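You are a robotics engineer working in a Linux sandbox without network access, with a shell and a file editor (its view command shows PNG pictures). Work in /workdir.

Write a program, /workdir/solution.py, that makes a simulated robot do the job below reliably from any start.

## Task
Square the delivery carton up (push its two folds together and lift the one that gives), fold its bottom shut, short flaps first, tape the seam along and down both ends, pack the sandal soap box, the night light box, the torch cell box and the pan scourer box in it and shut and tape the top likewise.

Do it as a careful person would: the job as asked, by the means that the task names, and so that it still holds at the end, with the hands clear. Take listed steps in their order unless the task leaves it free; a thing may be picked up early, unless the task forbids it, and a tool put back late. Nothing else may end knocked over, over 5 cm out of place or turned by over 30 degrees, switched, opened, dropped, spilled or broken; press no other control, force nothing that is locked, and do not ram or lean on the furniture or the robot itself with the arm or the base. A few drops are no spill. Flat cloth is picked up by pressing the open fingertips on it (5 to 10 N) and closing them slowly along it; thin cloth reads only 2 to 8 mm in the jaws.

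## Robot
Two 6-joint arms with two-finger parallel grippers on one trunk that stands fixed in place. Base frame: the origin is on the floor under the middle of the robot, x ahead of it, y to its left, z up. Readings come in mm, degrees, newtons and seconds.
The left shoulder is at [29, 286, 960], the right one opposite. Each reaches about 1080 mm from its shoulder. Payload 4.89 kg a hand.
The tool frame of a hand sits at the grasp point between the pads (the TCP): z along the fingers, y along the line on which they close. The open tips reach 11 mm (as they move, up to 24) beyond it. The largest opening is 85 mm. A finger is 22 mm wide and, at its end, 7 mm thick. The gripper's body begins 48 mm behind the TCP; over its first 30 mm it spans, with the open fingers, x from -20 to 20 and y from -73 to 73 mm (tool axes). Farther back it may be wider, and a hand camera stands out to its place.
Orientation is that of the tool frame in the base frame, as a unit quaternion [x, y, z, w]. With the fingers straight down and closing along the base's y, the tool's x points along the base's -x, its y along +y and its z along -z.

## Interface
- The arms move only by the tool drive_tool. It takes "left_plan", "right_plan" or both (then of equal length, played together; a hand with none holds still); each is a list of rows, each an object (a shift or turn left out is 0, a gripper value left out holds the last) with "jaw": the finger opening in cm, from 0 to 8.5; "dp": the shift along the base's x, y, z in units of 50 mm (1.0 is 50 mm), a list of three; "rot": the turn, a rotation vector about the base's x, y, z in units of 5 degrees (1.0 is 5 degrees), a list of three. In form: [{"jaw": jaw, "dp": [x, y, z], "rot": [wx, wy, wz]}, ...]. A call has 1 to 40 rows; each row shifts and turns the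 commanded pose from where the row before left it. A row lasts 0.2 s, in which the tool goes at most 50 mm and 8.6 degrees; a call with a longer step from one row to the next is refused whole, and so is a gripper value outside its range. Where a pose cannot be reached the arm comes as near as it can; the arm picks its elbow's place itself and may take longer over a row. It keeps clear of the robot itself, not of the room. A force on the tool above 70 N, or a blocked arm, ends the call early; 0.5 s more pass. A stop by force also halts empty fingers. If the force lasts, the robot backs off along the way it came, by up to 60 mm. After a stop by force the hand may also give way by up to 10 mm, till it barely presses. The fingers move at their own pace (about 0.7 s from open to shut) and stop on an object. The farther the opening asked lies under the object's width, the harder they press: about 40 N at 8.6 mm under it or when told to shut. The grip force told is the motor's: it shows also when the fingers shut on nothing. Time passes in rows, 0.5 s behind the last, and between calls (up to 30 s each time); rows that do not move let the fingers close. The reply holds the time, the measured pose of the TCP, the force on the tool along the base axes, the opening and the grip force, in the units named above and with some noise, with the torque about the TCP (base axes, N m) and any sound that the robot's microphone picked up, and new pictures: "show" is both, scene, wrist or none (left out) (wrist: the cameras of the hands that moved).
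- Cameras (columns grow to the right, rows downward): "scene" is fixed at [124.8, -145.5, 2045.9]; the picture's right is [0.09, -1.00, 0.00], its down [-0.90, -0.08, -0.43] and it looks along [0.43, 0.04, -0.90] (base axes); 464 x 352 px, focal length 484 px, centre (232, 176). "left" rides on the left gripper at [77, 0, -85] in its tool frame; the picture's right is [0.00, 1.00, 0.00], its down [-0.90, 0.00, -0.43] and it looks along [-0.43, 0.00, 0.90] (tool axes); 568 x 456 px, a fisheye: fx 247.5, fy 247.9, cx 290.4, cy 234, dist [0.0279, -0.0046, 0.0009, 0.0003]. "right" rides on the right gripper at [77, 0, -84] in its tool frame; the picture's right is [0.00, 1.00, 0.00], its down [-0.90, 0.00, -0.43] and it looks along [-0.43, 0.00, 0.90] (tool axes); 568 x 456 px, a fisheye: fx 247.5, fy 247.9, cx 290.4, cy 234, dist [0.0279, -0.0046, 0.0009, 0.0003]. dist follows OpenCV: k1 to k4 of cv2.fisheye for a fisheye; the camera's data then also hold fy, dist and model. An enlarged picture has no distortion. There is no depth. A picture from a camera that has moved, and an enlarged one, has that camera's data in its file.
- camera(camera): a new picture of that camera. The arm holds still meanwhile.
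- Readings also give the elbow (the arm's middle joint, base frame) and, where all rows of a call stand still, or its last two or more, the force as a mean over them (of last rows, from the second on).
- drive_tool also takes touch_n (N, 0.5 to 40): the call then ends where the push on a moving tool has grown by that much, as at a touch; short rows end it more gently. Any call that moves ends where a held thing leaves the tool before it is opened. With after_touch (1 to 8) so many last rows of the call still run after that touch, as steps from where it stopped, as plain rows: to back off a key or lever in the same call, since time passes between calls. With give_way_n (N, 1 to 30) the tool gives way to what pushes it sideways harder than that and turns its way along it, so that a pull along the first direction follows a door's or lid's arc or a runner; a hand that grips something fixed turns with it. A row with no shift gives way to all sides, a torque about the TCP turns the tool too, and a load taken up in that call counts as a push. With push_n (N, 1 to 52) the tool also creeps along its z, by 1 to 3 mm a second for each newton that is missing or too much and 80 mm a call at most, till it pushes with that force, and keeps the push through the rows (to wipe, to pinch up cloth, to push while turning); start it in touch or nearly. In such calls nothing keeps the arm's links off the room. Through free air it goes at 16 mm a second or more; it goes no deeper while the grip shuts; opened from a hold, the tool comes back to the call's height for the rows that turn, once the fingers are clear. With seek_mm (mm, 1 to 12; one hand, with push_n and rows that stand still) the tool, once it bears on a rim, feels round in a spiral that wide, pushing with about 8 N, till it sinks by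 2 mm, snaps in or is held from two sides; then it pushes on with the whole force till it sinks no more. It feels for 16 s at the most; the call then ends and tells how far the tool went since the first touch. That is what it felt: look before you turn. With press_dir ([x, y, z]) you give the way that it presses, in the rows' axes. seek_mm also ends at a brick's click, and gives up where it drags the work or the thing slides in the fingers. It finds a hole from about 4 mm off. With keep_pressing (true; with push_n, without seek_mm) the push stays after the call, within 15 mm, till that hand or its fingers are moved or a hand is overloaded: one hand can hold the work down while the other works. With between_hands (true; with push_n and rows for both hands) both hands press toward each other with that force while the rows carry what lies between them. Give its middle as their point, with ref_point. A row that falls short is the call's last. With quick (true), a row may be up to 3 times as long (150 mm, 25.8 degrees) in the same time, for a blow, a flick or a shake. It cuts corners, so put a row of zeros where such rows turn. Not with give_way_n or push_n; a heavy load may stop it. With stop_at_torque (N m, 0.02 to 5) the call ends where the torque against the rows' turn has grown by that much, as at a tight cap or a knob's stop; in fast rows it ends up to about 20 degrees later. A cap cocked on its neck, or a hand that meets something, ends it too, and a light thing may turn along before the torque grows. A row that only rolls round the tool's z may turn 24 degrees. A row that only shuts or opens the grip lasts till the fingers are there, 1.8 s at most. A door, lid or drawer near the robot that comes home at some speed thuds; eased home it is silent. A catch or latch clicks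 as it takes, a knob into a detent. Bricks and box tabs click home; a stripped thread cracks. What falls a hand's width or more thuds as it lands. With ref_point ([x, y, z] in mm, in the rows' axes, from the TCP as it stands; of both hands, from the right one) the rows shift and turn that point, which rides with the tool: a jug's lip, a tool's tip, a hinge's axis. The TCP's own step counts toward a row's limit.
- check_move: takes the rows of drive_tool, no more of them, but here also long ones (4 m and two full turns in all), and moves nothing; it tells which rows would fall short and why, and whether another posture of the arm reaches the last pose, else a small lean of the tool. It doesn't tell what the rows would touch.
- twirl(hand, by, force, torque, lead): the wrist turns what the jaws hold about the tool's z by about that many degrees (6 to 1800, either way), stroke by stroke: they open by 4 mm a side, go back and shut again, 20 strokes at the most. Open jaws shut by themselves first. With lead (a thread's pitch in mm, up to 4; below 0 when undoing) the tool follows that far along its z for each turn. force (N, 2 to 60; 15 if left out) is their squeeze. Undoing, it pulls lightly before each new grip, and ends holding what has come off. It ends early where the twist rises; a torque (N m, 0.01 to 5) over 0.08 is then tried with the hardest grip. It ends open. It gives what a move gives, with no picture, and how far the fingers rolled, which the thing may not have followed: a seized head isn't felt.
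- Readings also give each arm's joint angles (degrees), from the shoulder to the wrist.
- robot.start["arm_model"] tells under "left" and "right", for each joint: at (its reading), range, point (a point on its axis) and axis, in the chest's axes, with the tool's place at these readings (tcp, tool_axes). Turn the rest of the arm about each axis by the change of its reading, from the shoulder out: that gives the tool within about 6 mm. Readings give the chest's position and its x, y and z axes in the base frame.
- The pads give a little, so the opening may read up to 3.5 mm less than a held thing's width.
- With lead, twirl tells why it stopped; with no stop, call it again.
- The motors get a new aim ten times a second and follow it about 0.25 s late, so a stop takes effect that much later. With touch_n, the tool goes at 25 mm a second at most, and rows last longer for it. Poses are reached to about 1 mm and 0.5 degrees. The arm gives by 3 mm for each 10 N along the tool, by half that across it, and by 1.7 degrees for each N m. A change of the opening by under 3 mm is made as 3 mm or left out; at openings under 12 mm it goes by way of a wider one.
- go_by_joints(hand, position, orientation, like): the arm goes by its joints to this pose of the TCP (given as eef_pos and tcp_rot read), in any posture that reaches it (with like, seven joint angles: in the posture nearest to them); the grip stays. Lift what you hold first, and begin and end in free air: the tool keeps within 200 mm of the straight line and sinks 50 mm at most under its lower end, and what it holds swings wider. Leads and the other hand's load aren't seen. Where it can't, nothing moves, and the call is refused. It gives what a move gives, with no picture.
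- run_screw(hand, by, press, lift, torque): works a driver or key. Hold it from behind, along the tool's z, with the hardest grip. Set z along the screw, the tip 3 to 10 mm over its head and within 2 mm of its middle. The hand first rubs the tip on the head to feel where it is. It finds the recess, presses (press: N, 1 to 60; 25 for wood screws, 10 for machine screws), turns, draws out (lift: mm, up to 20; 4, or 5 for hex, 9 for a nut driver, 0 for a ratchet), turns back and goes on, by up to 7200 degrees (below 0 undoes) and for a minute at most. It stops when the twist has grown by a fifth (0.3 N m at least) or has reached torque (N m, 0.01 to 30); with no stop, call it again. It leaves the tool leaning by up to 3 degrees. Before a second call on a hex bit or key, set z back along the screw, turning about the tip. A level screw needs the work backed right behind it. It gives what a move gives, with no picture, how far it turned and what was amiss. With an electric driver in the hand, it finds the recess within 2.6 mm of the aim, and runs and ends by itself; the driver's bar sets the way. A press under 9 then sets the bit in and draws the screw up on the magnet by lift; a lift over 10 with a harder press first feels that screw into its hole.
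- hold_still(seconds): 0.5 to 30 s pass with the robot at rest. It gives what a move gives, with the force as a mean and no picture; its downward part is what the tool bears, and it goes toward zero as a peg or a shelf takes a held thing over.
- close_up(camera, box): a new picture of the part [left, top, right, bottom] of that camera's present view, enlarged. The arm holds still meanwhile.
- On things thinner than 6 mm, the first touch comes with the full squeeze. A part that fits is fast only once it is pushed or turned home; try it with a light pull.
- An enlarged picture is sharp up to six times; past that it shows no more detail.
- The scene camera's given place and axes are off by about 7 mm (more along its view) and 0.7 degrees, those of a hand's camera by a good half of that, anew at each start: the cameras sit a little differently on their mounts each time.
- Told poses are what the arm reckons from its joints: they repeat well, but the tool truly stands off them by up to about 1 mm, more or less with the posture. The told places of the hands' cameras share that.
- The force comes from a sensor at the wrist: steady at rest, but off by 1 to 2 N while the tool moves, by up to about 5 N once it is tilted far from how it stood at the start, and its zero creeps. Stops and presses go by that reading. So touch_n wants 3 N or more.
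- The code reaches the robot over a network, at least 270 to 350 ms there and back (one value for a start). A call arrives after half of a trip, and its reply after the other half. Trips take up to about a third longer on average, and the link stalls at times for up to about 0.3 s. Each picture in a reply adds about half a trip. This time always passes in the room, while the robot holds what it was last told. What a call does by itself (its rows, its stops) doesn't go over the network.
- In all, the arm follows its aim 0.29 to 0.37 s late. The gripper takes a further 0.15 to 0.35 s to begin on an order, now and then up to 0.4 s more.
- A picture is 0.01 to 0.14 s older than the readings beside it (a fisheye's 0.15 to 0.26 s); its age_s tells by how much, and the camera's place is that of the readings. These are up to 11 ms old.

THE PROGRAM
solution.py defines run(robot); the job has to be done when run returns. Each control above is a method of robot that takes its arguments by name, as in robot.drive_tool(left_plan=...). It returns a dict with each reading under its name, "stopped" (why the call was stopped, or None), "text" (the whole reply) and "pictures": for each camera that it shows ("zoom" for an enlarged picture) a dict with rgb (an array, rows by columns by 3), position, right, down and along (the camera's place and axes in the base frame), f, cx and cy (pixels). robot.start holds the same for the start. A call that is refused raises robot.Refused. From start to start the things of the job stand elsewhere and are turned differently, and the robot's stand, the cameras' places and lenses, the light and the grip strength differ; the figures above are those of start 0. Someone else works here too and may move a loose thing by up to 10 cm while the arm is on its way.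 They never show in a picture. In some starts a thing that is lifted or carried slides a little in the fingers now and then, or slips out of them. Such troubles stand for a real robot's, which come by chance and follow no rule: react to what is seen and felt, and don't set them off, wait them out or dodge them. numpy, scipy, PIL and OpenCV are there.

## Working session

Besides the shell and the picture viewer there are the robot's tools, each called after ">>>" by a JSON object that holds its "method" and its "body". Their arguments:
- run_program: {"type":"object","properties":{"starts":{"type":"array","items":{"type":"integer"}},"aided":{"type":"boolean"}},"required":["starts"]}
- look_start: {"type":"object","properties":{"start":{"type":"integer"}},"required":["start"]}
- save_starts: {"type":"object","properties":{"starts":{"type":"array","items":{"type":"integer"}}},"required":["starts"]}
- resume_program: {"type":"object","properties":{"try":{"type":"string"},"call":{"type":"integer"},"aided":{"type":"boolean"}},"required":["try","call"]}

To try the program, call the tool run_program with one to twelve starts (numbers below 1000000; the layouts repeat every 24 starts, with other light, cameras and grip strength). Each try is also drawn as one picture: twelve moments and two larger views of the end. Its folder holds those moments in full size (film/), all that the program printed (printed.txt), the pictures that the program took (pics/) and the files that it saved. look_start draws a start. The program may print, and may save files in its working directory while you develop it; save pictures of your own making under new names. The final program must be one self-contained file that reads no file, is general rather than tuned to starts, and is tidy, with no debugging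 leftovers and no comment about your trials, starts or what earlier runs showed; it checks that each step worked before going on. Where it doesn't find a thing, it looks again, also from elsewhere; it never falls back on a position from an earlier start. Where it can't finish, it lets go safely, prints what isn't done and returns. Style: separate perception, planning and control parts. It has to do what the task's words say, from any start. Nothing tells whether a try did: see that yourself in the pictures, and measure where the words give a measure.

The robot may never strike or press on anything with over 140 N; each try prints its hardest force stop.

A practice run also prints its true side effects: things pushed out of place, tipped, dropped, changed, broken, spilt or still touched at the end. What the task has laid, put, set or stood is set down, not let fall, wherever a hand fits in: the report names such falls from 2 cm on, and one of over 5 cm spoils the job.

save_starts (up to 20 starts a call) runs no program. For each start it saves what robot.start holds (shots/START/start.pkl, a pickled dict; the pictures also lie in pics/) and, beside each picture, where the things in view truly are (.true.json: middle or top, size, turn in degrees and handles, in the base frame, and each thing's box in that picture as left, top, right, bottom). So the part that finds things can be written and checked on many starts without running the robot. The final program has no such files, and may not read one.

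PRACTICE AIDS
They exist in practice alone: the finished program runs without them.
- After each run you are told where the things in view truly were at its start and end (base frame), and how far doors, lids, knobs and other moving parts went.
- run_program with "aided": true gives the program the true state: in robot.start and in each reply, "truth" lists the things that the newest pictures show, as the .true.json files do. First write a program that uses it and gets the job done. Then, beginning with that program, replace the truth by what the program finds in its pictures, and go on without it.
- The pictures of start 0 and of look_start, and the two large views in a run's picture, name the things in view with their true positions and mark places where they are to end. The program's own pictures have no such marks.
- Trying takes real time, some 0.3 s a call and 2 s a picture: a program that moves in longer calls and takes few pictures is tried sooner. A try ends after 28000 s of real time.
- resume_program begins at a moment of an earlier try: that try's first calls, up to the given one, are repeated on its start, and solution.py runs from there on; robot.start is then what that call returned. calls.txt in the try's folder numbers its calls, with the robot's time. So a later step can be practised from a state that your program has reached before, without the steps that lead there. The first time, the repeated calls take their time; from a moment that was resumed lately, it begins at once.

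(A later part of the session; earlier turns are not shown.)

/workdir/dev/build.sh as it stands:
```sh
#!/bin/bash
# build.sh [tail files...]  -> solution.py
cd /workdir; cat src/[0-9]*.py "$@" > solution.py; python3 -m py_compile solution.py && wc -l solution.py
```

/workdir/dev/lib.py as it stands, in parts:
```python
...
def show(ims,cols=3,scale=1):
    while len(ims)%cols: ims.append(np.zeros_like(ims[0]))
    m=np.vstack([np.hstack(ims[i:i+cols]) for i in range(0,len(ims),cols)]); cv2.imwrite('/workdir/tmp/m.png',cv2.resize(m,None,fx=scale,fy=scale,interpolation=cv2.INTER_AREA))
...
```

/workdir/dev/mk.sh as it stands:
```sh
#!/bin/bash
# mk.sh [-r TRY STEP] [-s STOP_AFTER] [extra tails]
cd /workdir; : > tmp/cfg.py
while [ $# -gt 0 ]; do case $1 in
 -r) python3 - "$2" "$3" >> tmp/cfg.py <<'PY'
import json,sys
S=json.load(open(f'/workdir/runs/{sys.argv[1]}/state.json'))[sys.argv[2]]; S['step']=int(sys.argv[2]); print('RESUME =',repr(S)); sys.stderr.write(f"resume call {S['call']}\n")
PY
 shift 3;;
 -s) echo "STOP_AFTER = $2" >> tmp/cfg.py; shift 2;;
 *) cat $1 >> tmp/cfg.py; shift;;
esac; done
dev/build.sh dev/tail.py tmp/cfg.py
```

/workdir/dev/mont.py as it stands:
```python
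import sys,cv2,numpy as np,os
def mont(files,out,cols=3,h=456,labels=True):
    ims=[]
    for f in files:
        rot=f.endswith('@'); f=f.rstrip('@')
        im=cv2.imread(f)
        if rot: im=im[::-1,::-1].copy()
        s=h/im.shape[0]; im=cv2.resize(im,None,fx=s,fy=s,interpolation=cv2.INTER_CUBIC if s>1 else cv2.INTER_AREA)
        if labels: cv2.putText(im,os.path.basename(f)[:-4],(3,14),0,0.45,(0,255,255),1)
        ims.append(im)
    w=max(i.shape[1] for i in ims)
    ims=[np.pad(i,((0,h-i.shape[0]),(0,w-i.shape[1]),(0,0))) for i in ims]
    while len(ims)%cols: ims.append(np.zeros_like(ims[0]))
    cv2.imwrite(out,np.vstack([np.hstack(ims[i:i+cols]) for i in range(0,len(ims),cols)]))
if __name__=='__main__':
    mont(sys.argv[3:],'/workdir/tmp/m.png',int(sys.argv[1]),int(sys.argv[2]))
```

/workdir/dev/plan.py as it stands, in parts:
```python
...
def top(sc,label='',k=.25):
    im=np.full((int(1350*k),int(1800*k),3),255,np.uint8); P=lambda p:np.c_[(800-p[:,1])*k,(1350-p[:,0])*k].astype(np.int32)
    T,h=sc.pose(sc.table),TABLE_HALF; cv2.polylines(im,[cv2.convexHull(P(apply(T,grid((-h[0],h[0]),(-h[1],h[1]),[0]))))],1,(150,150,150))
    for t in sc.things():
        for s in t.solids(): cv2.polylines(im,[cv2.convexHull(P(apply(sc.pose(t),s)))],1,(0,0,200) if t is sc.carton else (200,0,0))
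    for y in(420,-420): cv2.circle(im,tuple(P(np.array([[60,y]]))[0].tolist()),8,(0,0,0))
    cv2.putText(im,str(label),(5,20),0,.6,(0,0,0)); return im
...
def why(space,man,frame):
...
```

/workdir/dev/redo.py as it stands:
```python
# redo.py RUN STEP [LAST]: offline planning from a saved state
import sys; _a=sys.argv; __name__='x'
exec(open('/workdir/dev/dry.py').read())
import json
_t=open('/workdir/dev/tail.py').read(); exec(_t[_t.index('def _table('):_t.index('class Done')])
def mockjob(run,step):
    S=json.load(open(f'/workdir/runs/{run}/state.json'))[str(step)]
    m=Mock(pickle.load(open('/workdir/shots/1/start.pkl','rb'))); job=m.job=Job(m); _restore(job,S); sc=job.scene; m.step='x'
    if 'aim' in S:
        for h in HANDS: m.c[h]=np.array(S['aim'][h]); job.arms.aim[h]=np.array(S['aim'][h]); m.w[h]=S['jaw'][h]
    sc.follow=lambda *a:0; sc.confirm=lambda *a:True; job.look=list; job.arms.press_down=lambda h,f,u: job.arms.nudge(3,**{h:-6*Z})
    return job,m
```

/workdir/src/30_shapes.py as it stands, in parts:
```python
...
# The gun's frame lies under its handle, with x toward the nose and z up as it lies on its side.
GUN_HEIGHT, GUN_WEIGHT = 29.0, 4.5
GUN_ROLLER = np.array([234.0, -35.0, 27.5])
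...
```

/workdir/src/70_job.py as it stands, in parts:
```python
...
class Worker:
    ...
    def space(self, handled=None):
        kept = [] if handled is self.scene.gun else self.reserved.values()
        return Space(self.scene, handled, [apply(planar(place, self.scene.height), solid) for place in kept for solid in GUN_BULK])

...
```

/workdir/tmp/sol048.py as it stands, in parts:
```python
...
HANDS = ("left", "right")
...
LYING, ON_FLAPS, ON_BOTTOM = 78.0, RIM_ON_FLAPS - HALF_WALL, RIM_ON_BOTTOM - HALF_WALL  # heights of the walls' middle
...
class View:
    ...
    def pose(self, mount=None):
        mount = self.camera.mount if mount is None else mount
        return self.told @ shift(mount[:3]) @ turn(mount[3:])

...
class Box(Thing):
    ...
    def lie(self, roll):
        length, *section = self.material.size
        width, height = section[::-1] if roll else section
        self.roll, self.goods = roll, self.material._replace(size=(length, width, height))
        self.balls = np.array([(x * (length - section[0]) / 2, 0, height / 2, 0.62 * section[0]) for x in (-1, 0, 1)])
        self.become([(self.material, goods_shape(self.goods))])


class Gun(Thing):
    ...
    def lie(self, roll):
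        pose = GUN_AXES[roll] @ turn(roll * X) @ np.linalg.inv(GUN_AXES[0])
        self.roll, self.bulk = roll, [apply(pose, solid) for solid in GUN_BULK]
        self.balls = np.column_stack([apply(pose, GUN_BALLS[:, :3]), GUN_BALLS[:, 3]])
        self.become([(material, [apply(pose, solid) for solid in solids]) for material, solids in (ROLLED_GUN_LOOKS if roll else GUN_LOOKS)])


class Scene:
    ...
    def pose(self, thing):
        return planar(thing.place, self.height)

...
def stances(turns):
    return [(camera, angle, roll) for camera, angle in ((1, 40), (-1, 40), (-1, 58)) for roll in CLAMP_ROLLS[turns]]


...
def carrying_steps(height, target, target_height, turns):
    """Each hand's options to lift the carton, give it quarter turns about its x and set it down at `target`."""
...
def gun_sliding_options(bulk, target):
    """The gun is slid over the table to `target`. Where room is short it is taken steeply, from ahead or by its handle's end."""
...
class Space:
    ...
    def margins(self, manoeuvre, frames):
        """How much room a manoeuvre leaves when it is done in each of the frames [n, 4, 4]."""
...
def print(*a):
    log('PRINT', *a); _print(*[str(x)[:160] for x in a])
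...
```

```bash
cd /workdir && grep -n -E '^(GUN_|ROLLED)' -A3 src/30_shapes.py | sed -n 5,40p | cut -c1-200; cat dev/mock.py | head -40; sed -n 61,90p dev/dry.py; grep -n -A22 'def mockjob' dev/*.py | cut -d- -f3- | cut -c1-200
```

```text
26-
--
92:GUN_HANDLE, TAPE_ROLL = cuboid((-56, 69.5), (-8.8, 8.8), (16, 42)), disc(130.4, 25.8, 52, (4, 54))
93:GUN_RED = [GUN_HANDLE, disc(130.4, 25.8, 36.8, (52.4, 54.4))]
94:GUN_LOOKS = [("red", GUN_RED), ("roll", [TAPE_ROLL] + GUN_RED)]
95-# After a fall it may lie rolled about its handle, by one of these angles, so that its plate hides most of the roll.
96:ROLLED_GUN_LOOKS = [("red", [GUN_HANDLE]), ("roll", [TAPE_ROLL[TAPE_ROLL[:, 1] > 35], GUN_HANDLE])]
97:GUN_AXES = {roll: shift(height * Z) @ turn(-pitch * Y)
98-            for roll, height, pitch in ((0, GUN_HEIGHT, 0), (90, 18, 9), (180, 21.5, 3), (270, 32, 21))}
99:GUN_BALLS = np.array([(-40, 0, 29, 20), (0, 0, 29, 20), (60, 0, 29, 20), (130, 26, 29, 59), (185, -12, 27, 36), (228, -32, 27, 31)], float)
100:GUN_BULK = [cuboid((-58, 80), (-12, 12), (0, 46)), cuboid((76, 184), (-30, 79), (0, 58)), cuboid((180, 247), (-48, 20), (0, 55))]
import sys,os
exec(open('/workdir/dev/base0.py').read()); exec(open('/workdir/dev/kin.py').read())
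def spheres(arm,q,w):
    p,R,P,A=arm.fk(q); out=[]
    def cap(a,b,r,n):
        for t in np.linspace(0,1,n): out.append(np.r_[a+(b-a)*t,r])
    cap(P[1],P[2]-A[2]*((P[2]-P[1])@A[2]),60,8)
    cap(P[2],P[3],48,9); cap(P[3],P[4],45,4); cap(P[4],p-R[:,2]*242,42,4)
    cap(p-R[:,2]*270,p-R[:,2]*125,40,6)
    T=lambda x,y,z,r: out.append(np.r_[p+R@[x,y,z],r])
    for s in(-1,1):
        T(0,s*(w/2+3),8,10);T(0,s*(w/2+5),-10,11);T(0,s*(w/2+15),-32,15);T(0,s*(42+w/7),-65,19)
    T(0,0,-75,25);T(80,0,-98,19);T(55,0,-112,10);T(-38,0,-100,20)
    return np.array(out)
class Mock:
    class Refused(Exception): pass
    def __init__(s,st,verbose=True):
        s.start=st; s.A=arms(st); s.q={h:s.A[h].q0.copy() for h in s.A}; s.w={h:85. for h in s.A}; s.n=0; s.t=0
        s.c={h:(np.array(st[h+'_eef_pos'],float),Rot.from_quat(st[h+'_tcp_rot']).as_matrix()) for h in s.A}; s.verbose=verbose
    def reply(s):
        d={'stopped':None,'text':'','time_s':round(s.t,1),'pictures':{},'truth':[]}
        for h in s.A:
            d[h+'_eef_pos']=list(s.c[h][0]); d[h+'_tcp_rot']=list(Rot.from_matrix(s.c[h][1]).as_quat()); d[h+'_ft_force']=[0.,0,0]; d[h+'_moment']=[0,0,0]; d[h+'_width']=s.w[h]
            d[h+'_joint angles']=list(np.insert(s.q[h],2,0))
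        return d
    def drive_tool(s,left_plan=None,right_plan=None,**kw):
        pl={h:v for h,v in(('left',left_plan),('right',right_plan)) if v}; s.n+=1
        Q={h:[] for h in pl}; gap=1e9; low=1e9; bad=''
        for i in range(len(next(iter(pl.values())))):
            for h,v in pl.items():
                r=v[i]; p,R=s.c[h]; p=p+np.array(r.get('dp',[0,0,0]))*50; R=Rot.from_rotvec(np.radians(np.array(r.get('rot',[0,0,0]))*5.)).as_matrix()@R
                s.c[h]=(p,R); s.w[h]=r.get('jaw',s.w[h]/10)*10
                q=s.A[h].ik(p,R,s.q[h])
                if q is None: bad+=f' NOIK-{h}'; q=s.q[h]
                if ((q<s.A[h].lim[:,0])|(q>s.A[h].lim[:,1])).any() and 'LIM' not in bad: bad+=f' LIM-{h}'
                s.q[h]=q; Q[h].append(q)
            a,b=[spheres(s.A[h],s.q[h],s.w[h]) for h in('left','right')]
            gap=min(gap,(np.linalg.norm(a[:,None,:3]-b[None,:,:3],axis=2)-a[:,None,3]-b[None,:,3]).min())
            low=min(low,min((x[:25+6,2]-x[:25+6,3]).min() for x in(a,b))-740); s.t+=.2
        s.t+=.9
        except Failed as e:
            print(i,'FAILED',name,e,pl,log,flush=True)
            if verbose: raise
            return job
        if before and abs(before[0]-sc.carton.place).max()>1 and name.startswith('squ'): pl.append(name[:4]+str(sc.carton.place.round().astype(int).tolist()).replace(' ',''))
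        if before and abs(before[1]-sc.gun.place).max()>1 and name.startswith(('make','squ')): pl.append('GUN'+str((sc.gun.place-before[1]).round().astype(int).tolist()).replace(' ',''))
        if verbose: print(name,'%.0f %.0fs'%(m.t,time.time()-t1),flush=True)
    print(i,f'ok t{m.t:.0f} calls{m.n} pics{m.pics} cpu{time.time()-t0:.0f}',*pl,{k:(v[0],v[1][:9]) for k,v in m.worst.items() if v[0]<5},*log,flush=True)
    return job
gun_in_hand=lambda v,t,g:g
Scene.glance=lambda *a:False
untaped=lambda *a:[]
_d=Roller._drive
Roller._drive=lambda s,leg,step:(leg[3][-1,0],_d(s,leg,step)[1])
if __name__=='__main__':
    dry(int(sys.argv[1]),len(sys.argv)==2)
dev/redo.py:6:def mockjob(run,step):
    S=json.load(open(f'/workdir/runs/{run}/state.json'))[str(step)]
    m=Mock(pickle.load(open('/workdir/shots/1/start.pkl','rb'))); job=m.job=Job(m); _restore(job,S); sc=job.scene; m.step='x'
    if 'aim' in S:
        for h in HANDS: m.c[h]=np.array(S['aim'][h]); job.arms.aim[h]=np.array(S['aim'][h]); m.w[h]=S['jaw'][h]
    sc.follow=lambda *a:0; sc.confirm=lambda *a:True; job.look=list; job.arms.press_down=lambda h,f,u: job.arms.nudge(3,**{h:-6*Z})
    return job,m
```

```bash
cd /workdir && ls runs/048_start59/pics/*.png | tail -3; python3 dev/mont.py 3 400 runs/048_start33/pics/161_right.png $(ls runs/048_start59/pics/*.png | tail -2) $(ls runs/048_start32/pics/*.png | tail -2) $(ls runs/048_start27/pics/*.png | tail -1)
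```

```text
runs/048_start59/pics/169_right.png
runs/048_start59/pics/171_right.png
runs/048_start59/pics/173_right.png
```

View /workdir/tmp/m.png

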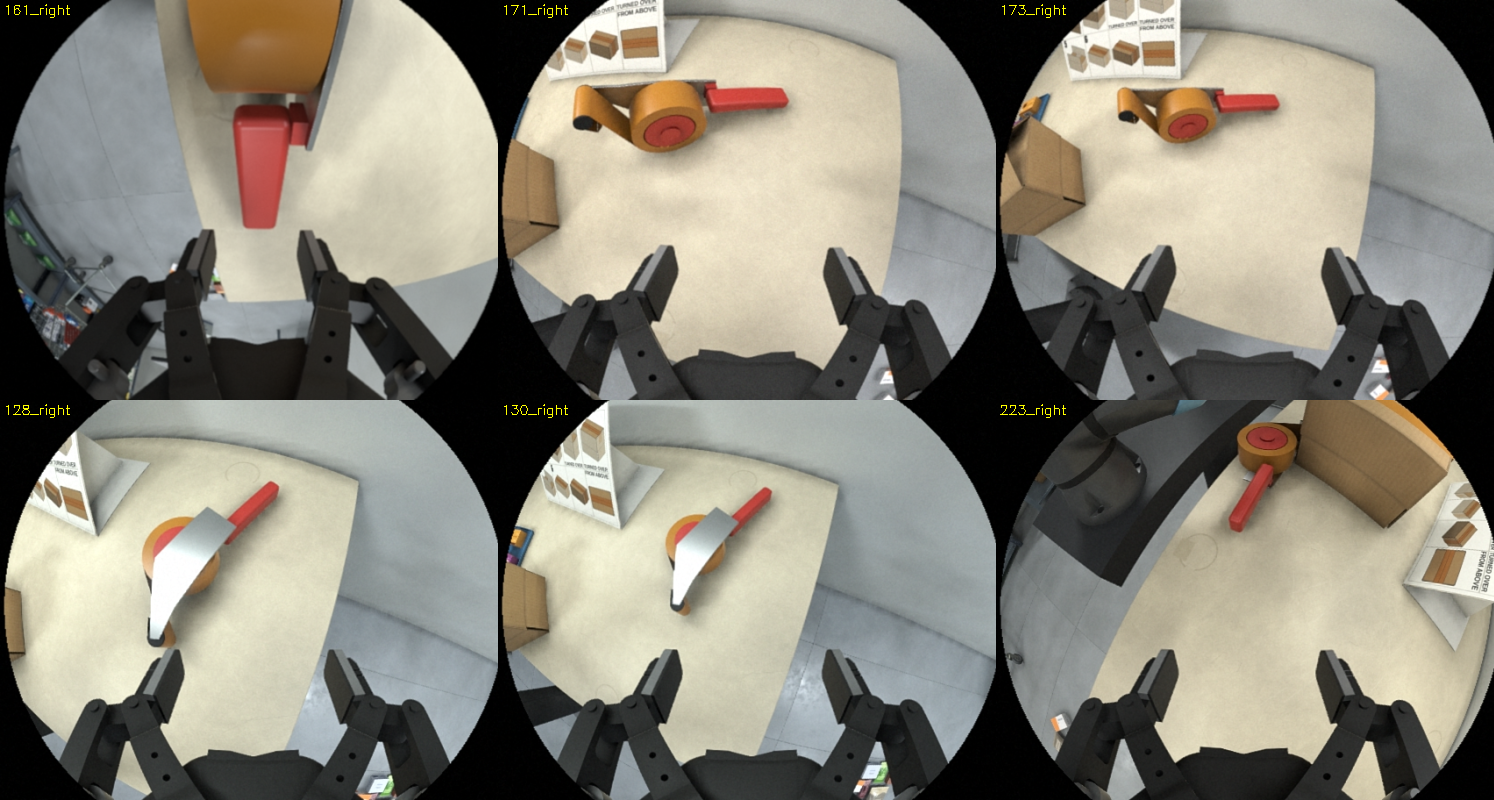

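```bash
cd /workdir && sed -i 's/GUN_HEIGHT, GUN_WEIGHT = 29.0, 4.5/GUN_HEIGHT, GUN_WEIGHT = 29.0, 3.7/' src/30_shapes.py && cat dev/plan.py | head -30 | cut -c1-220; sed -n 88,158p src/50_manoeuvres.py; grep -E 'locate carton|place for|^==' runs/048_start35/log.txt | cut -c1-75 | awk '/== 3/,0' | head -24;  grep -E 'locate carton|place for|^==' runs/048_start46/log.txt | cut -c1-75 | awk '/== 3/,0' | head -24
```

```text
# plan.py N.. : top views of layouts
exec(open('/workdir/dev/lib.py').read())
def scene_of(i):
    table,places=pickle.load(open(f'/workdir/tmp/layout{i}.pkl','rb')); sc=Scene(); sc.height=740
    sc.table.place=_table(table)
    for x,p in zip([sc.carton,sc.gun,sc.tray,sc.leaflet]+sc.boxes,places): x.place=np.array(p,float)
    return sc
def top(sc,label='',k=.25):
    im=np.full((int(1350*k),int(1800*k),3),255,np.uint8); P=lambda p:np.c_[(800-p[:,1])*k,(1350-p[:,0])*k].astype(np.int32)
    T,h=sc.pose(sc.table),TABLE_HALF; cv2.polylines(im,[cv2.convexHull(P(apply(T,grid((-h[0],h[0]),(-h[1],h[1]),[0]))))],1,(150,150,150))
    for t in sc.things():
        for s in t.solids(): cv2.polylines(im,[cv2.convexHull(P(apply(sc.pose(t),s)))],1,(0,0,200) if t is sc.carton else (200,0,0))
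    for y in(420,-420): cv2.circle(im,tuple(P(np.array([[60,y]]))[0].tolist()),8,(0,0,0))
    cv2.putText(im,str(label),(5,20),0,.6,(0,0,0)); return im
if __name__=='__main__' and sys.argv[0].endswith('plan.py'): show([top(scene_of(int(i)),i) for i in sys.argv[1:]],3)
def why(space,man,frame):
    out={}
    def note(k,v):
        if v<out.get(k,(99,))[0]: out[k]=(round(float(v)),name)
    last={}
    for name,ph in man.phases.items():
        n=max(map(len,ph.values())); B={}
        for h in man.jaws:
            P=ph[h] if h in ph else last[h][None]; last[h]=P[-1]; P=P[np.minimum(np.arange(n),len(P)-1)]
            b=B[h]=arm_body(h,frame@P,man.jaws[h],man.loads.get(h)); r=b.radii+np.pad(LINK_BULGES,(0,len(b.radii)-len(LINK_BULGES)))
            note(h[0]+'room',b.room.min()); note(h[0]+'low',(b.centres[...,2]-r-740)[...,:FINGERS.start].min()); note(h[0]+'own',space.handled.gap(b.centres[...,ARM,:],r[ARM]).min())
            for t in space.scene.things():
                if t is not space.scene.carton: note(h[0]+':'+t.name[:7],Obstacles([apply(space.scene.pose(t),s) for s in t.solids()]).gap(b.centres,r).min())
        if len(B)==2: note('arms',arms_gap(*B.values(),man.slack).min())
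    if man.swept is not None: note('swept',space.others.gap(apply(frame,man.swept))+10)
    if first == FLAT:
        angles = [FLAT, FLAT, 7, 10, 10, 20]
        phases["squeeze"] = dict(left=left(angles), right=right(angles, [0, 4, 5, 8, 19, 10]))
    else:
        phases["squeeze"] = dict(left=stop, right=right(first, 4))
    up = np.linspace(max(first, 20), 95, 16)
    phases["lift"] = dict(left=left(up), right=right(up, np.interp(up, [20, 30, 45, 60], [10, 8, 6, 5])))
    phases["let go"] = dict(left=moved(left(95), [-15, 0, 10], [-60, 0, 170]))
    phases["bend"] = dict(right=right(np.linspace(99, 135.5, 10), 4))
    phases["leave"] = dict(right=np.vstack([right([128, 120, 112, 104, 95, 85], [3, 2, 1, 1, 1, 0]), moved(right(85, 0), [15, 0, 30], [30, 0, 70])]))
    across = np.linspace(-126, 126, 7)
    flat, leant = grid(np.linspace(-110, 262 + shove / 2, 9), across, [-ROOT]), grid([-1], across, [1])
    swept = np.vstack([flat] + [X * (shove - 114) + leant * [t, 1, t] for t in (20, 50, 80, 108)])
    return Manoeuvre(phases, dict(left=60, right=60), swept=swept, cost=shove / 10)


def squaring_options(angle):
    return [squaring(shove, angle) for shove in (0, 40, 80)]


# The hands clamp the carton by its end walls. A stance is the camera's side (1 is outward),
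# the tool's angle to the seam and its roll off the vertical; each hand chooses its own.
CLAMP_ROLLS = {1: (-45, -20, -65), -1: (45, 70, 25), 0: (0, -25, -50, 25, -38)}  # for so many quarter turns


def stances(turns):
    return [(camera, angle, roll) for camera, angle in ((1, 40), (-1, 40), (-1, 58)) for roll in CLAMP_ROLLS[turns]]


def clamp(hand, stance, gap, height=0.0):
    """Fingertips against an end wall, `gap` from the carton's middle."""
    camera, angle, roll = stance
    outward, back = SIDES[hand] * X, Z * cosd(roll) + Y * sind(roll)
    point = outward * column(gap) + Z * column(height)
    return fingertip(point, -outward * cosd(angle) - back * sind(angle), camera * back, 70, 11 * camera)


def clamping(hand, stance, height):
    """Phases that close in on a carton whose walls' middle is at `height`, or leave it when played backward."""
    return {"hover": {hand: clamp(hand, stance, 165, height + 110)}, "near": {hand: clamp(hand, stance, [135, 116], height)},
            "squeeze": {hand: clamp(hand, stance, 107.5, height)}}


def landing_steps(height, turns):
    """What a place must leave room for if the carton is to be set down there after so many quarter turns."""
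    return [[Manoeuvre(clamping(hand, np.add(stance, [0, 0, 90 * turns]), height), {hand: 70}) for stance in stances(turns)]
            for hand in HANDS]


def carrying_steps(height, target, target_height, turns):
    """Each hand's options to lift the carton, give it quarter turns about its x and set it down at `target`."""
    lift = shift(Z * (175 if turns else height + 25))
    frames = np.array([blend(lift, target @ lift, t) @ turn(-90 * turns * t * X) for t in np.linspace(0, 1, 13)])
    low, size = min(height, 126), np.array([114, 126, 78] if height == LYING else [114, 78, 126])
    swept = apply(frames, np.maximum(grid(*[(-1, -0.5, 0, 0.5, 1)] * 3) * size, [-999, -999, -low])).reshape(-1, 3)

    def option(hand, stance):
        phases = clamping(hand, stance, height)
        phases["carry"] = {hand: frames @ clamp(hand, stance, 107.5)}
        down = clamping(hand, np.add(stance, [0, 0, 90 * turns]), target_height - 1)
        for name, like in (("lower", "squeeze"), ("release", "near"), ("leave", "hover")):
            phases[name] = {hand: target @ down[like][hand][::-1]}
        return Manoeuvre(phases, {hand: 70}, swept=swept, borne=(frames, size))

    return [[option(hand, stance) for stance in stances(turns)] for hand in HANDS]


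def joined(a, b):
    """Two hands' manoeuvres as one."""
    return a._replace(phases={name: {**a.phases[name], **b.phases[name]} for name in a.phases}, jaws={**a.jaws, **b.jaws})

== 3 stand the carton up (call 41, t 144)
    place for carton [ 734.  -166.7  -90. ]
    locate carton [ 758.8 -166.8  -89.1   88.1] share 0.93 moved 0.3 spread
    locate carton [ 735.  -165.9  -89.5    0.8   -0.5   -0.8    0.6] share 
== 4 fold the bottom shut (call 57, t 202)
    locate carton [ 734.1 -166.9  -89.9    0.8   -0.5    0.2    0.1] share 
    locate carton [ 735.1 -164.9  -89.5   90.    90.    -1.7    0.9] share 
    locate carton [ 734.  -164.7  -89.1   90.    90.    -0.6   -0.1] share 
    locate carton [ 732.3 -167.5  -86.1   90.    90.    56.5   52.6] share 
== 5 tape the bottom (call 79, t 287)
    place for carton [ 732.3 -167.5  -40. ]
    locate carton [ 731.2 -165.4  -86.    90.    90.    51.9   52.8] share 
    locate carton [ 733.2 -168.8  -40.    90.    90.    52.6   53.6] share 
    locate carton [ 732.8 -168.1  -40.1   90.    90.    52.4   53.1] share 
== 5 tape the bottom (call 159, t 546)
    locate carton [ 753.6 -184.   -36.9   90.    90.    85.4   90.1] share 
    locate carton [ 754.1 -184.2  -37.    90.    90.    90.7   90. ] share 
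    locate carton [ 753.5 -183.9  -37.    90.    90.    90.7   90.8] share 
    locate carton [ 753.8 -183.4  -37.2   90.    90.    90.    90.2] share 
== 6 lay the carton on its side (call 231, t 774)
== 6 lay the carton on its side (call 235, t 817)
== 6 lay the carton on its side (call 236, t 849)
== 6 lay the carton on its side (call 237, t 881)
== 3 stand the carton up (call 41, t 129)
    place for carton [ 710.6 -182.1  -80. ]
    locate carton [ 810.2 -182.8  -70.3   88.9] share 0.93 moved 1.2 spread
    locate carton [ 713.6 -181.4  -80.4    1.    -0.2   -0.1    0.4] share 
== 4 fold the bottom shut (call 57, t 187)
    locate carton [ 712.6 -181.9  -81.3    0.6    0.5    0.5    0.2] share 
    locate carton [ 714.5 -181.1  -80.9   90.    90.    -2.3    2. ] share 
    locate carton [ 713.8 -181.6  -80.3   90.    90.    -1.5    0.3] share 
    locate carton [ 714.1 -179.8  -78.6   90.    90.    53.3   59.7] share 
== 5 tape the bottom (call 79, t 265)
    place for carton [ 739.1 -104.8  -40. ]
    locate carton [ 713.4 -182.3  -78.2   90.    90.    52.1   52.2] share 
    locate carton [ 740.5 -105.7  -40.5   90.    90.    52.1   53.2] share 
== 5 tape the bottom (call 123, t 391)
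    place for carton [702.2 -83.4 -80. ]
    locate carton [656.  -59.1  -8.6  90.   90.   52.   53.3] share 0.90 mo
    locate carton [656.8 -59.   -8.5  90.   90.   51.8  52.6] share 0.88 mo
== 5 tape the bottom (call 134, t 429)
    locate carton [656.1 -58.2  -8.5  90.   90.   52.3  53.1] share 0.86 mo
    locate carton [657.8 -59.4  -7.1  90.   90.   90.   90.9] share 0.88 mo
== 6 lay the carton on its side (call 206, t 658)
== 6 lay the carton on its side (call 209, t 696)
== 6 lay the carton on its side (call 210, t 728)
== 6 lay the carton on its side (call 211, t 760)
```

```bash
cd /workdir && cat > tmp/t1.py <<'EOF'
exec(open('/workdir/dev/rv.py').read())
ims=[]
for run in ('048_start35','048_start46'):
    job,m=mockjob(run,6); sc=job.scene; c=sc.carton; sp=job.space(c); F=sc.pose(c); ims.append(top(sc,run,.4))
    print(run,c.place,job.reserved)
    for turns,mid in ((0,job.middle),(-1,LYING)):
        for hand,opts in zip(HANDS,carrying_steps(job.middle,np.eye(4),mid,turns)):
            ms=[sp.margins(o,F[None])[0] for o in opts]; k=int(np.argmax(ms)); print(turns,hand,np.round(ms).astype(int).tolist(),stances(turns)[k],why(sp,opts[k],F))
show(ims,2)
EOF
dev/mk.sh >/dev/null; OMP_NUM_THREADS=1 python3 tmp/t1.py 2>&1 | cut -c1-330
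```

```text
048_start35 [ 753.8 -183.4  -37.2] {}
0 left [-10, 52, 52, 11, 57, 70, 64, 52, 60, 57, 74, 74, 36, 67, 74] (-1, 58, 0) {}
0 right [-130, -85, -56, -180, -67, -130, -179, -56, -180, -67, -77, -48, -19, -145, -10] (-1, 58, -38) {'rroom': (-10, 'leave')}
-1 left [-162, -162, -162, 21, -8, -32, 54, 27, -15] (-1, 58, 45) {}
-1 right [-218, -257, -180, -218, -257, -180, -196, -249, -154] (-1, 58, 25) {'rroom': (-145, 'hover')}
048_start46 [657.8 -59.4  -7.1] {}
0 left [41, 28, -37, 41, -4, 41, 32, -37, 41, -4, 41, 41, -7, 41, 28] (1, 40, 0) {}
0 right [-160, -131, -117, -195, -122, -160, -131, -117, -195, -122, -99, -55, -48, -147, -48] (-1, 58, -50) {'rroom': (-48, 'hover')}
-1 left [-23, 1, -174, -23, 1, -76, 7, 25, -46] (-1, 58, 70) {}
-1 right [-223, -256, -195, -223, -256, -195, -185, -230, -158] (-1, 58, 25) {'rroom': (-147, 'hover')}
```

View /workdir/tmp/m.png

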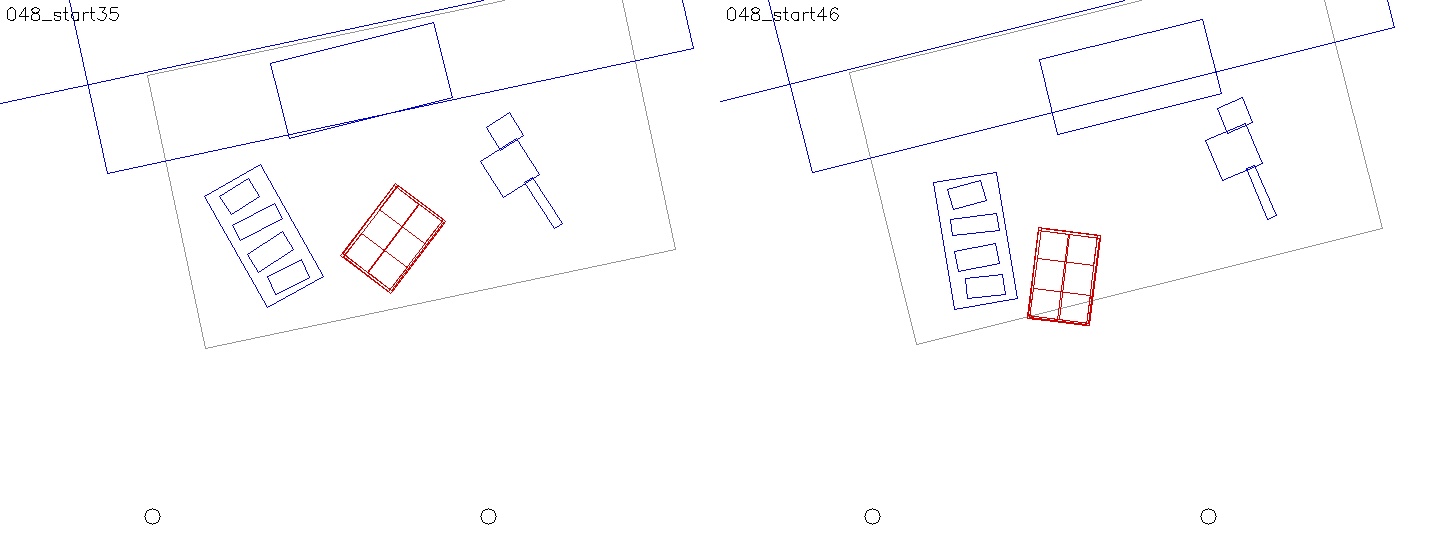

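```bash
cd /workdir && grep -n -E 'FINGERS|ARM,|ARM =|HAND_BALLS|def hand_balls' src/20_robot.py | cut -c1-200; grep -n -A16 '^def hand_balls' src/20_robot.py | cut -c1-180; grep -n -A22 '^def arm_body' src/20_robot.py | cut -c1-190; cat > tmp/t2.py <<'EOF'
exec(open('/workdir/dev/rv.py').read())
ims=[]
for run,place,roll in (('048_start27',[292.7,-326.5,94.6],0),('048_start32',[1052.3,-522.9,172],180),('048_start59',[1098.4,-528,137.6],270)):
    job,m=mockjob(run,5); sc=job.scene; g=sc.gun; job.reserved['rest']=g.place; g.place=np.array(place); g.lie(roll); sp=job.space(g); F=sc.pose(g); ims.append(top(sc,run,.3))
    for o in gun_sliding_options(g.bulk,np.eye(4)):
        w=why(sp,o,F); w.pop('r:tape gu',0); print(run[-2:],round(sp.margins(o,F[None])[0]),w)
show(ims,3)
EOF
OMP_NUM_THREADS=1 python3 tmp/t2.py 2>&1 | cut -c1-230
```

```text
5:SIDESTEP, UPPER_ARM, FOREARM, WRIST, TOOL = 134.0, 425.0, 392.0, 100.0, 242.0
60:ARM = slice(0, len(LINK_RADII) + 2)
61:FINGERS = slice(len(LINK_RADII) + 9, len(LINK_RADII) + 15)
65:def hand_balls(jaw):
65:def hand_balls(jaw):
66-    """Wrist, camera, gripper body and fingers as rows of x, y, z, radius in the tool frame."""
67-    balls = [(0, 0, -258, 41), (0, 0, -200, 41), (0, 0, -140, 40), (0, 0, -85, 28), (81, 0, -98, 19),
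68-             (52, 0, -110, 14), (-37, 0, -100, 19)]
69-    for depth, out, radius in ((-65, 42 + jaw / 7, 20), (-32, jaw / 2 + 15, 16), (-8, jaw / 2 + 5, 12),
70-                               (tip_length(jaw) - 10, jaw / 2 + 3, 11)):
71-        balls += [(0, out, depth, radius), (0, -out, depth, radius)]
72-    return np.array(balls, float)
73-
74-
75-def ball_gaps(a, b, part_a=slice(None), part_b=slice(None)):
76-    """The gaps between the balls of two bodies (or of parts of them)."""
77-    pa, pb = a.centres[..., part_a, :], b.centres[..., part_b, :]
78-    squared = dot(pa, pa)[..., None] + dot(pb, pb)[..., None, :] - 2 * pa @ np.swapaxes(pb, -1, -2)
79-    return np.sqrt(np.maximum(squared, 0)) - a.radii[part_a, None] - b.radii[part_b]
80-
81-
96:def arm_body(hand, pose, jaw, load=None):
97-    """The arm's balls at tool poses, and its room toward its limits and the robot's own body."""
98-    joints, room = inverse_kinematics(hand, pose)
99-    local = hand_balls(jaw) if load is None else np.vstack([hand_balls(jaw), load])
100-    links = LINK_MIX @ forward_kinematics(hand, joints)[1]
101-    body = Body(np.concatenate([links, apply(pose, local[:, :3])], -2), np.r_[LINK_RADII, local[:, 3]], joints, None)
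102-    x, y, z = np.moveaxis(body.centres[..., 11:, :], -1, 0)
103-    plate = np.hypot(np.hypot(np.maximum(x - 185, 0), np.maximum(abs(y) - 540, 0)), np.maximum(z - 797, 0))
104-    column = np.hypot(np.hypot(x - SHOULDER[0], abs(y) + SHOULDER[1]), np.maximum(z - 965, 0)) - 88
105-    mast = np.hypot(x + 80, y) - 85
106-    trunk = (np.minimum.reduce([plate, column, mast]) - body.radii[11:]).min(-1)
107-    folded = ball_gaps(body, body, slice(1, 5), slice(17, None)).min((-1, -2)) - 22
108-    return body._replace(room=np.minimum.reduce([room, trunk, folded]))
109-
110-
27 -14 {'rroom': (-14, 'slide')}
27 -26 {'rroom': (-26, 'reach')}
27 5 {'rroom': (5, 'reach')}
27 4 {'rroom': (4, 'slide')}
27 -31 {'rroom': (-31, 'slide')}
27 27 {}
32 -280 {'rroom': (-280, 'hover'), 'r:table': (-46, 'hover')}
32 -126 {'rroom': (-126, 'leave')}
32 -48 {'rroom': (-48, 'hover')}
32 -342 {'rroom': (-342, 'hover'), 'r:table': (-104, 'hover')}
32 -188 {'rroom': (-188, 'hover')}
32 -409 {'rroom': (-409, 'leave'), 'r:table': (-151, 'hover')}
59 -295 {'rroom': (-295, 'hover')}
59 -165 {'rroom': (-165, 'hover')}
59 -77 {'rroom': (-77, 'hover'), 'rown': (7, 'slide')}
59 -348 {'rroom': (-348, 'leave')}
59 -216 {'rroom': (-216, 'hover')}
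59 -409 {'rroom': (-409, 'leave')}
```

View /workdir/tmp/m.png

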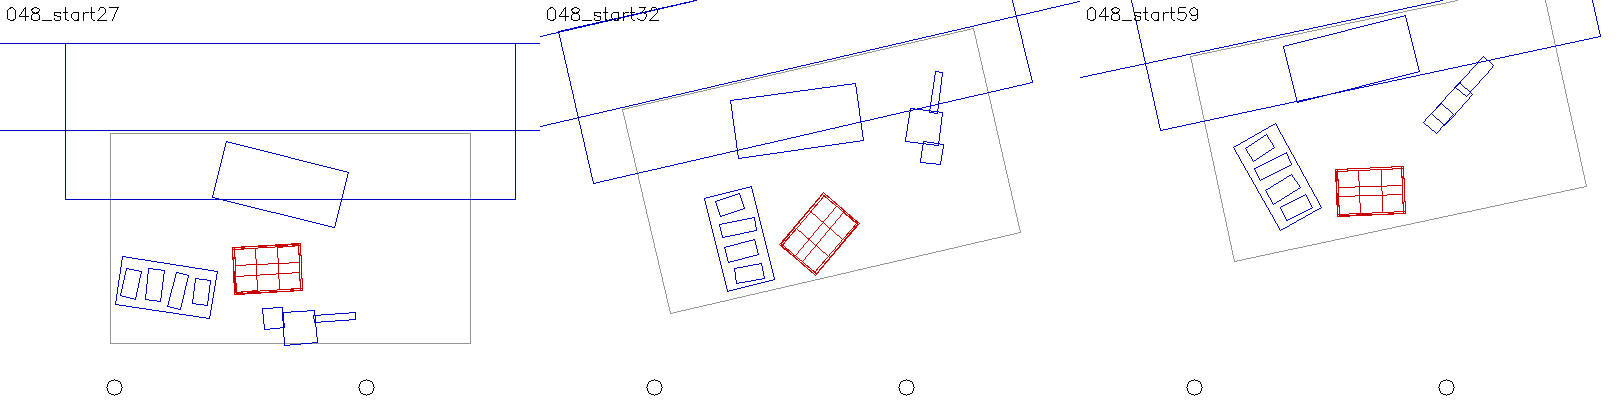

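```bash
cd /workdir && grep -n -A12 '^def fingertip' src/*.py | cut -d- -f3- | cut -c1-190; grep -n -B1 -A8 '^Manoeuvre' src/50_manoeuvres.py | cut -c1-200; grep -n -A4 -E '^def (leaning|moved|heading|column|place_of)' src/*.py | cut -d- -f3- | cut -c1-160; grep -n -A3 'class Failed' src/*.py; cat dev/ed.py
```

```text
src/50_manoeuvres.py:13:def fingertip(point, z, x, jaw, edge=0.0):
    """Tool poses that put the fingertips' middle, moved by `edge` along the tool's x, at points."""
    return pose_of(point, x, z).reshape(-1, 4, 4) @ shift([-edge, 0, -tip_length(jaw)])


def leaning(lean, toward):
    """The tool's z when it points down and, by `lean`, toward a level direction."""
    return toward * sind(lean) - Z * cosd(lean)


def column(values):
    return np.array(values, float).reshape(-1, 1)

7-# `cost` is how much more room than the others' an option must leave to be chosen.
8:Manoeuvre = namedtuple("Manoeuvre", "phases jaws loads swept borne slack snug cost", defaults=({}, None, None, 0, 0, 0))
9-ROOT = 50  # things count as reaching on under the table, where what is slid into them cuts deep
10-SIDES = {"left": -1, "right": 1}  # the end of the carton, along its x, at which each hand works
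11-
12-
13-def fingertip(point, z, x, jaw, edge=0.0):
14-    """Tool poses that put the fingertips' middle, moved by `edge` along the tool's x, at points."""
15-    return pose_of(point, x, z).reshape(-1, 4, 4) @ shift([-edge, 0, -tip_length(jaw)])
16-
src/10_geometry.py:33:def heading(azimuth):
    return np.stack([cosd(azimuth), sind(azimuth), 0.0 * np.asarray(azimuth)], -1)


def pose_of(point, x, z):

src/10_geometry.py:63:def place_of(pose):
    return np.array([pose[0, 3], pose[1, 3], math.degrees(math.atan2(pose[1, 0], pose[0, 0]))])


def apply(pose, points):

src/50_manoeuvres.py:18:def leaning(lean, toward):
    """The tool's z when it points down and, by `lean`, toward a level direction."""
    return toward * sind(lean) - Z * cosd(lean)


src/50_manoeuvres.py:23:def column(values):
    return np.array(values, float).reshape(-1, 1)


def both(make, *args):

src/50_manoeuvres.py:31:def moved(poses, *shifts):
    """The last of the poses, shifted by each of the vectors."""
    return shift(np.array(shifts, float)) @ poses[-1]


src/10_geometry.py:8:class Failed(Exception):
src/10_geometry.py-9-    """A step of the job could not be done."""
src/10_geometry.py-10-
src/10_geometry.py-11-
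def sub(f, a, b, n=1):
    import glob
    p=glob.glob(f'/workdir/src/{f}*')[0] if f[0].isdigit() else f; s=open(p).read()
    assert s.count(a)>=1 and (n==0 or s.count(a)==n), (f, s.count(a), a[:70])
    open(p,'w').write(s.replace(a,b))
def between(f, a, b, new):
    import glob
    p=glob.glob(f'/workdir/src/{f}*')[0] if f[0].isdigit() else f; s=open(p).read()
    assert s.count(a)==1,(f,s.count(a),a[:70]); i=s.index(a); j=len(s) if b is None else s.index(b,i+1)
    open(p,'w').write(s[:i]+new+s[j:])
```

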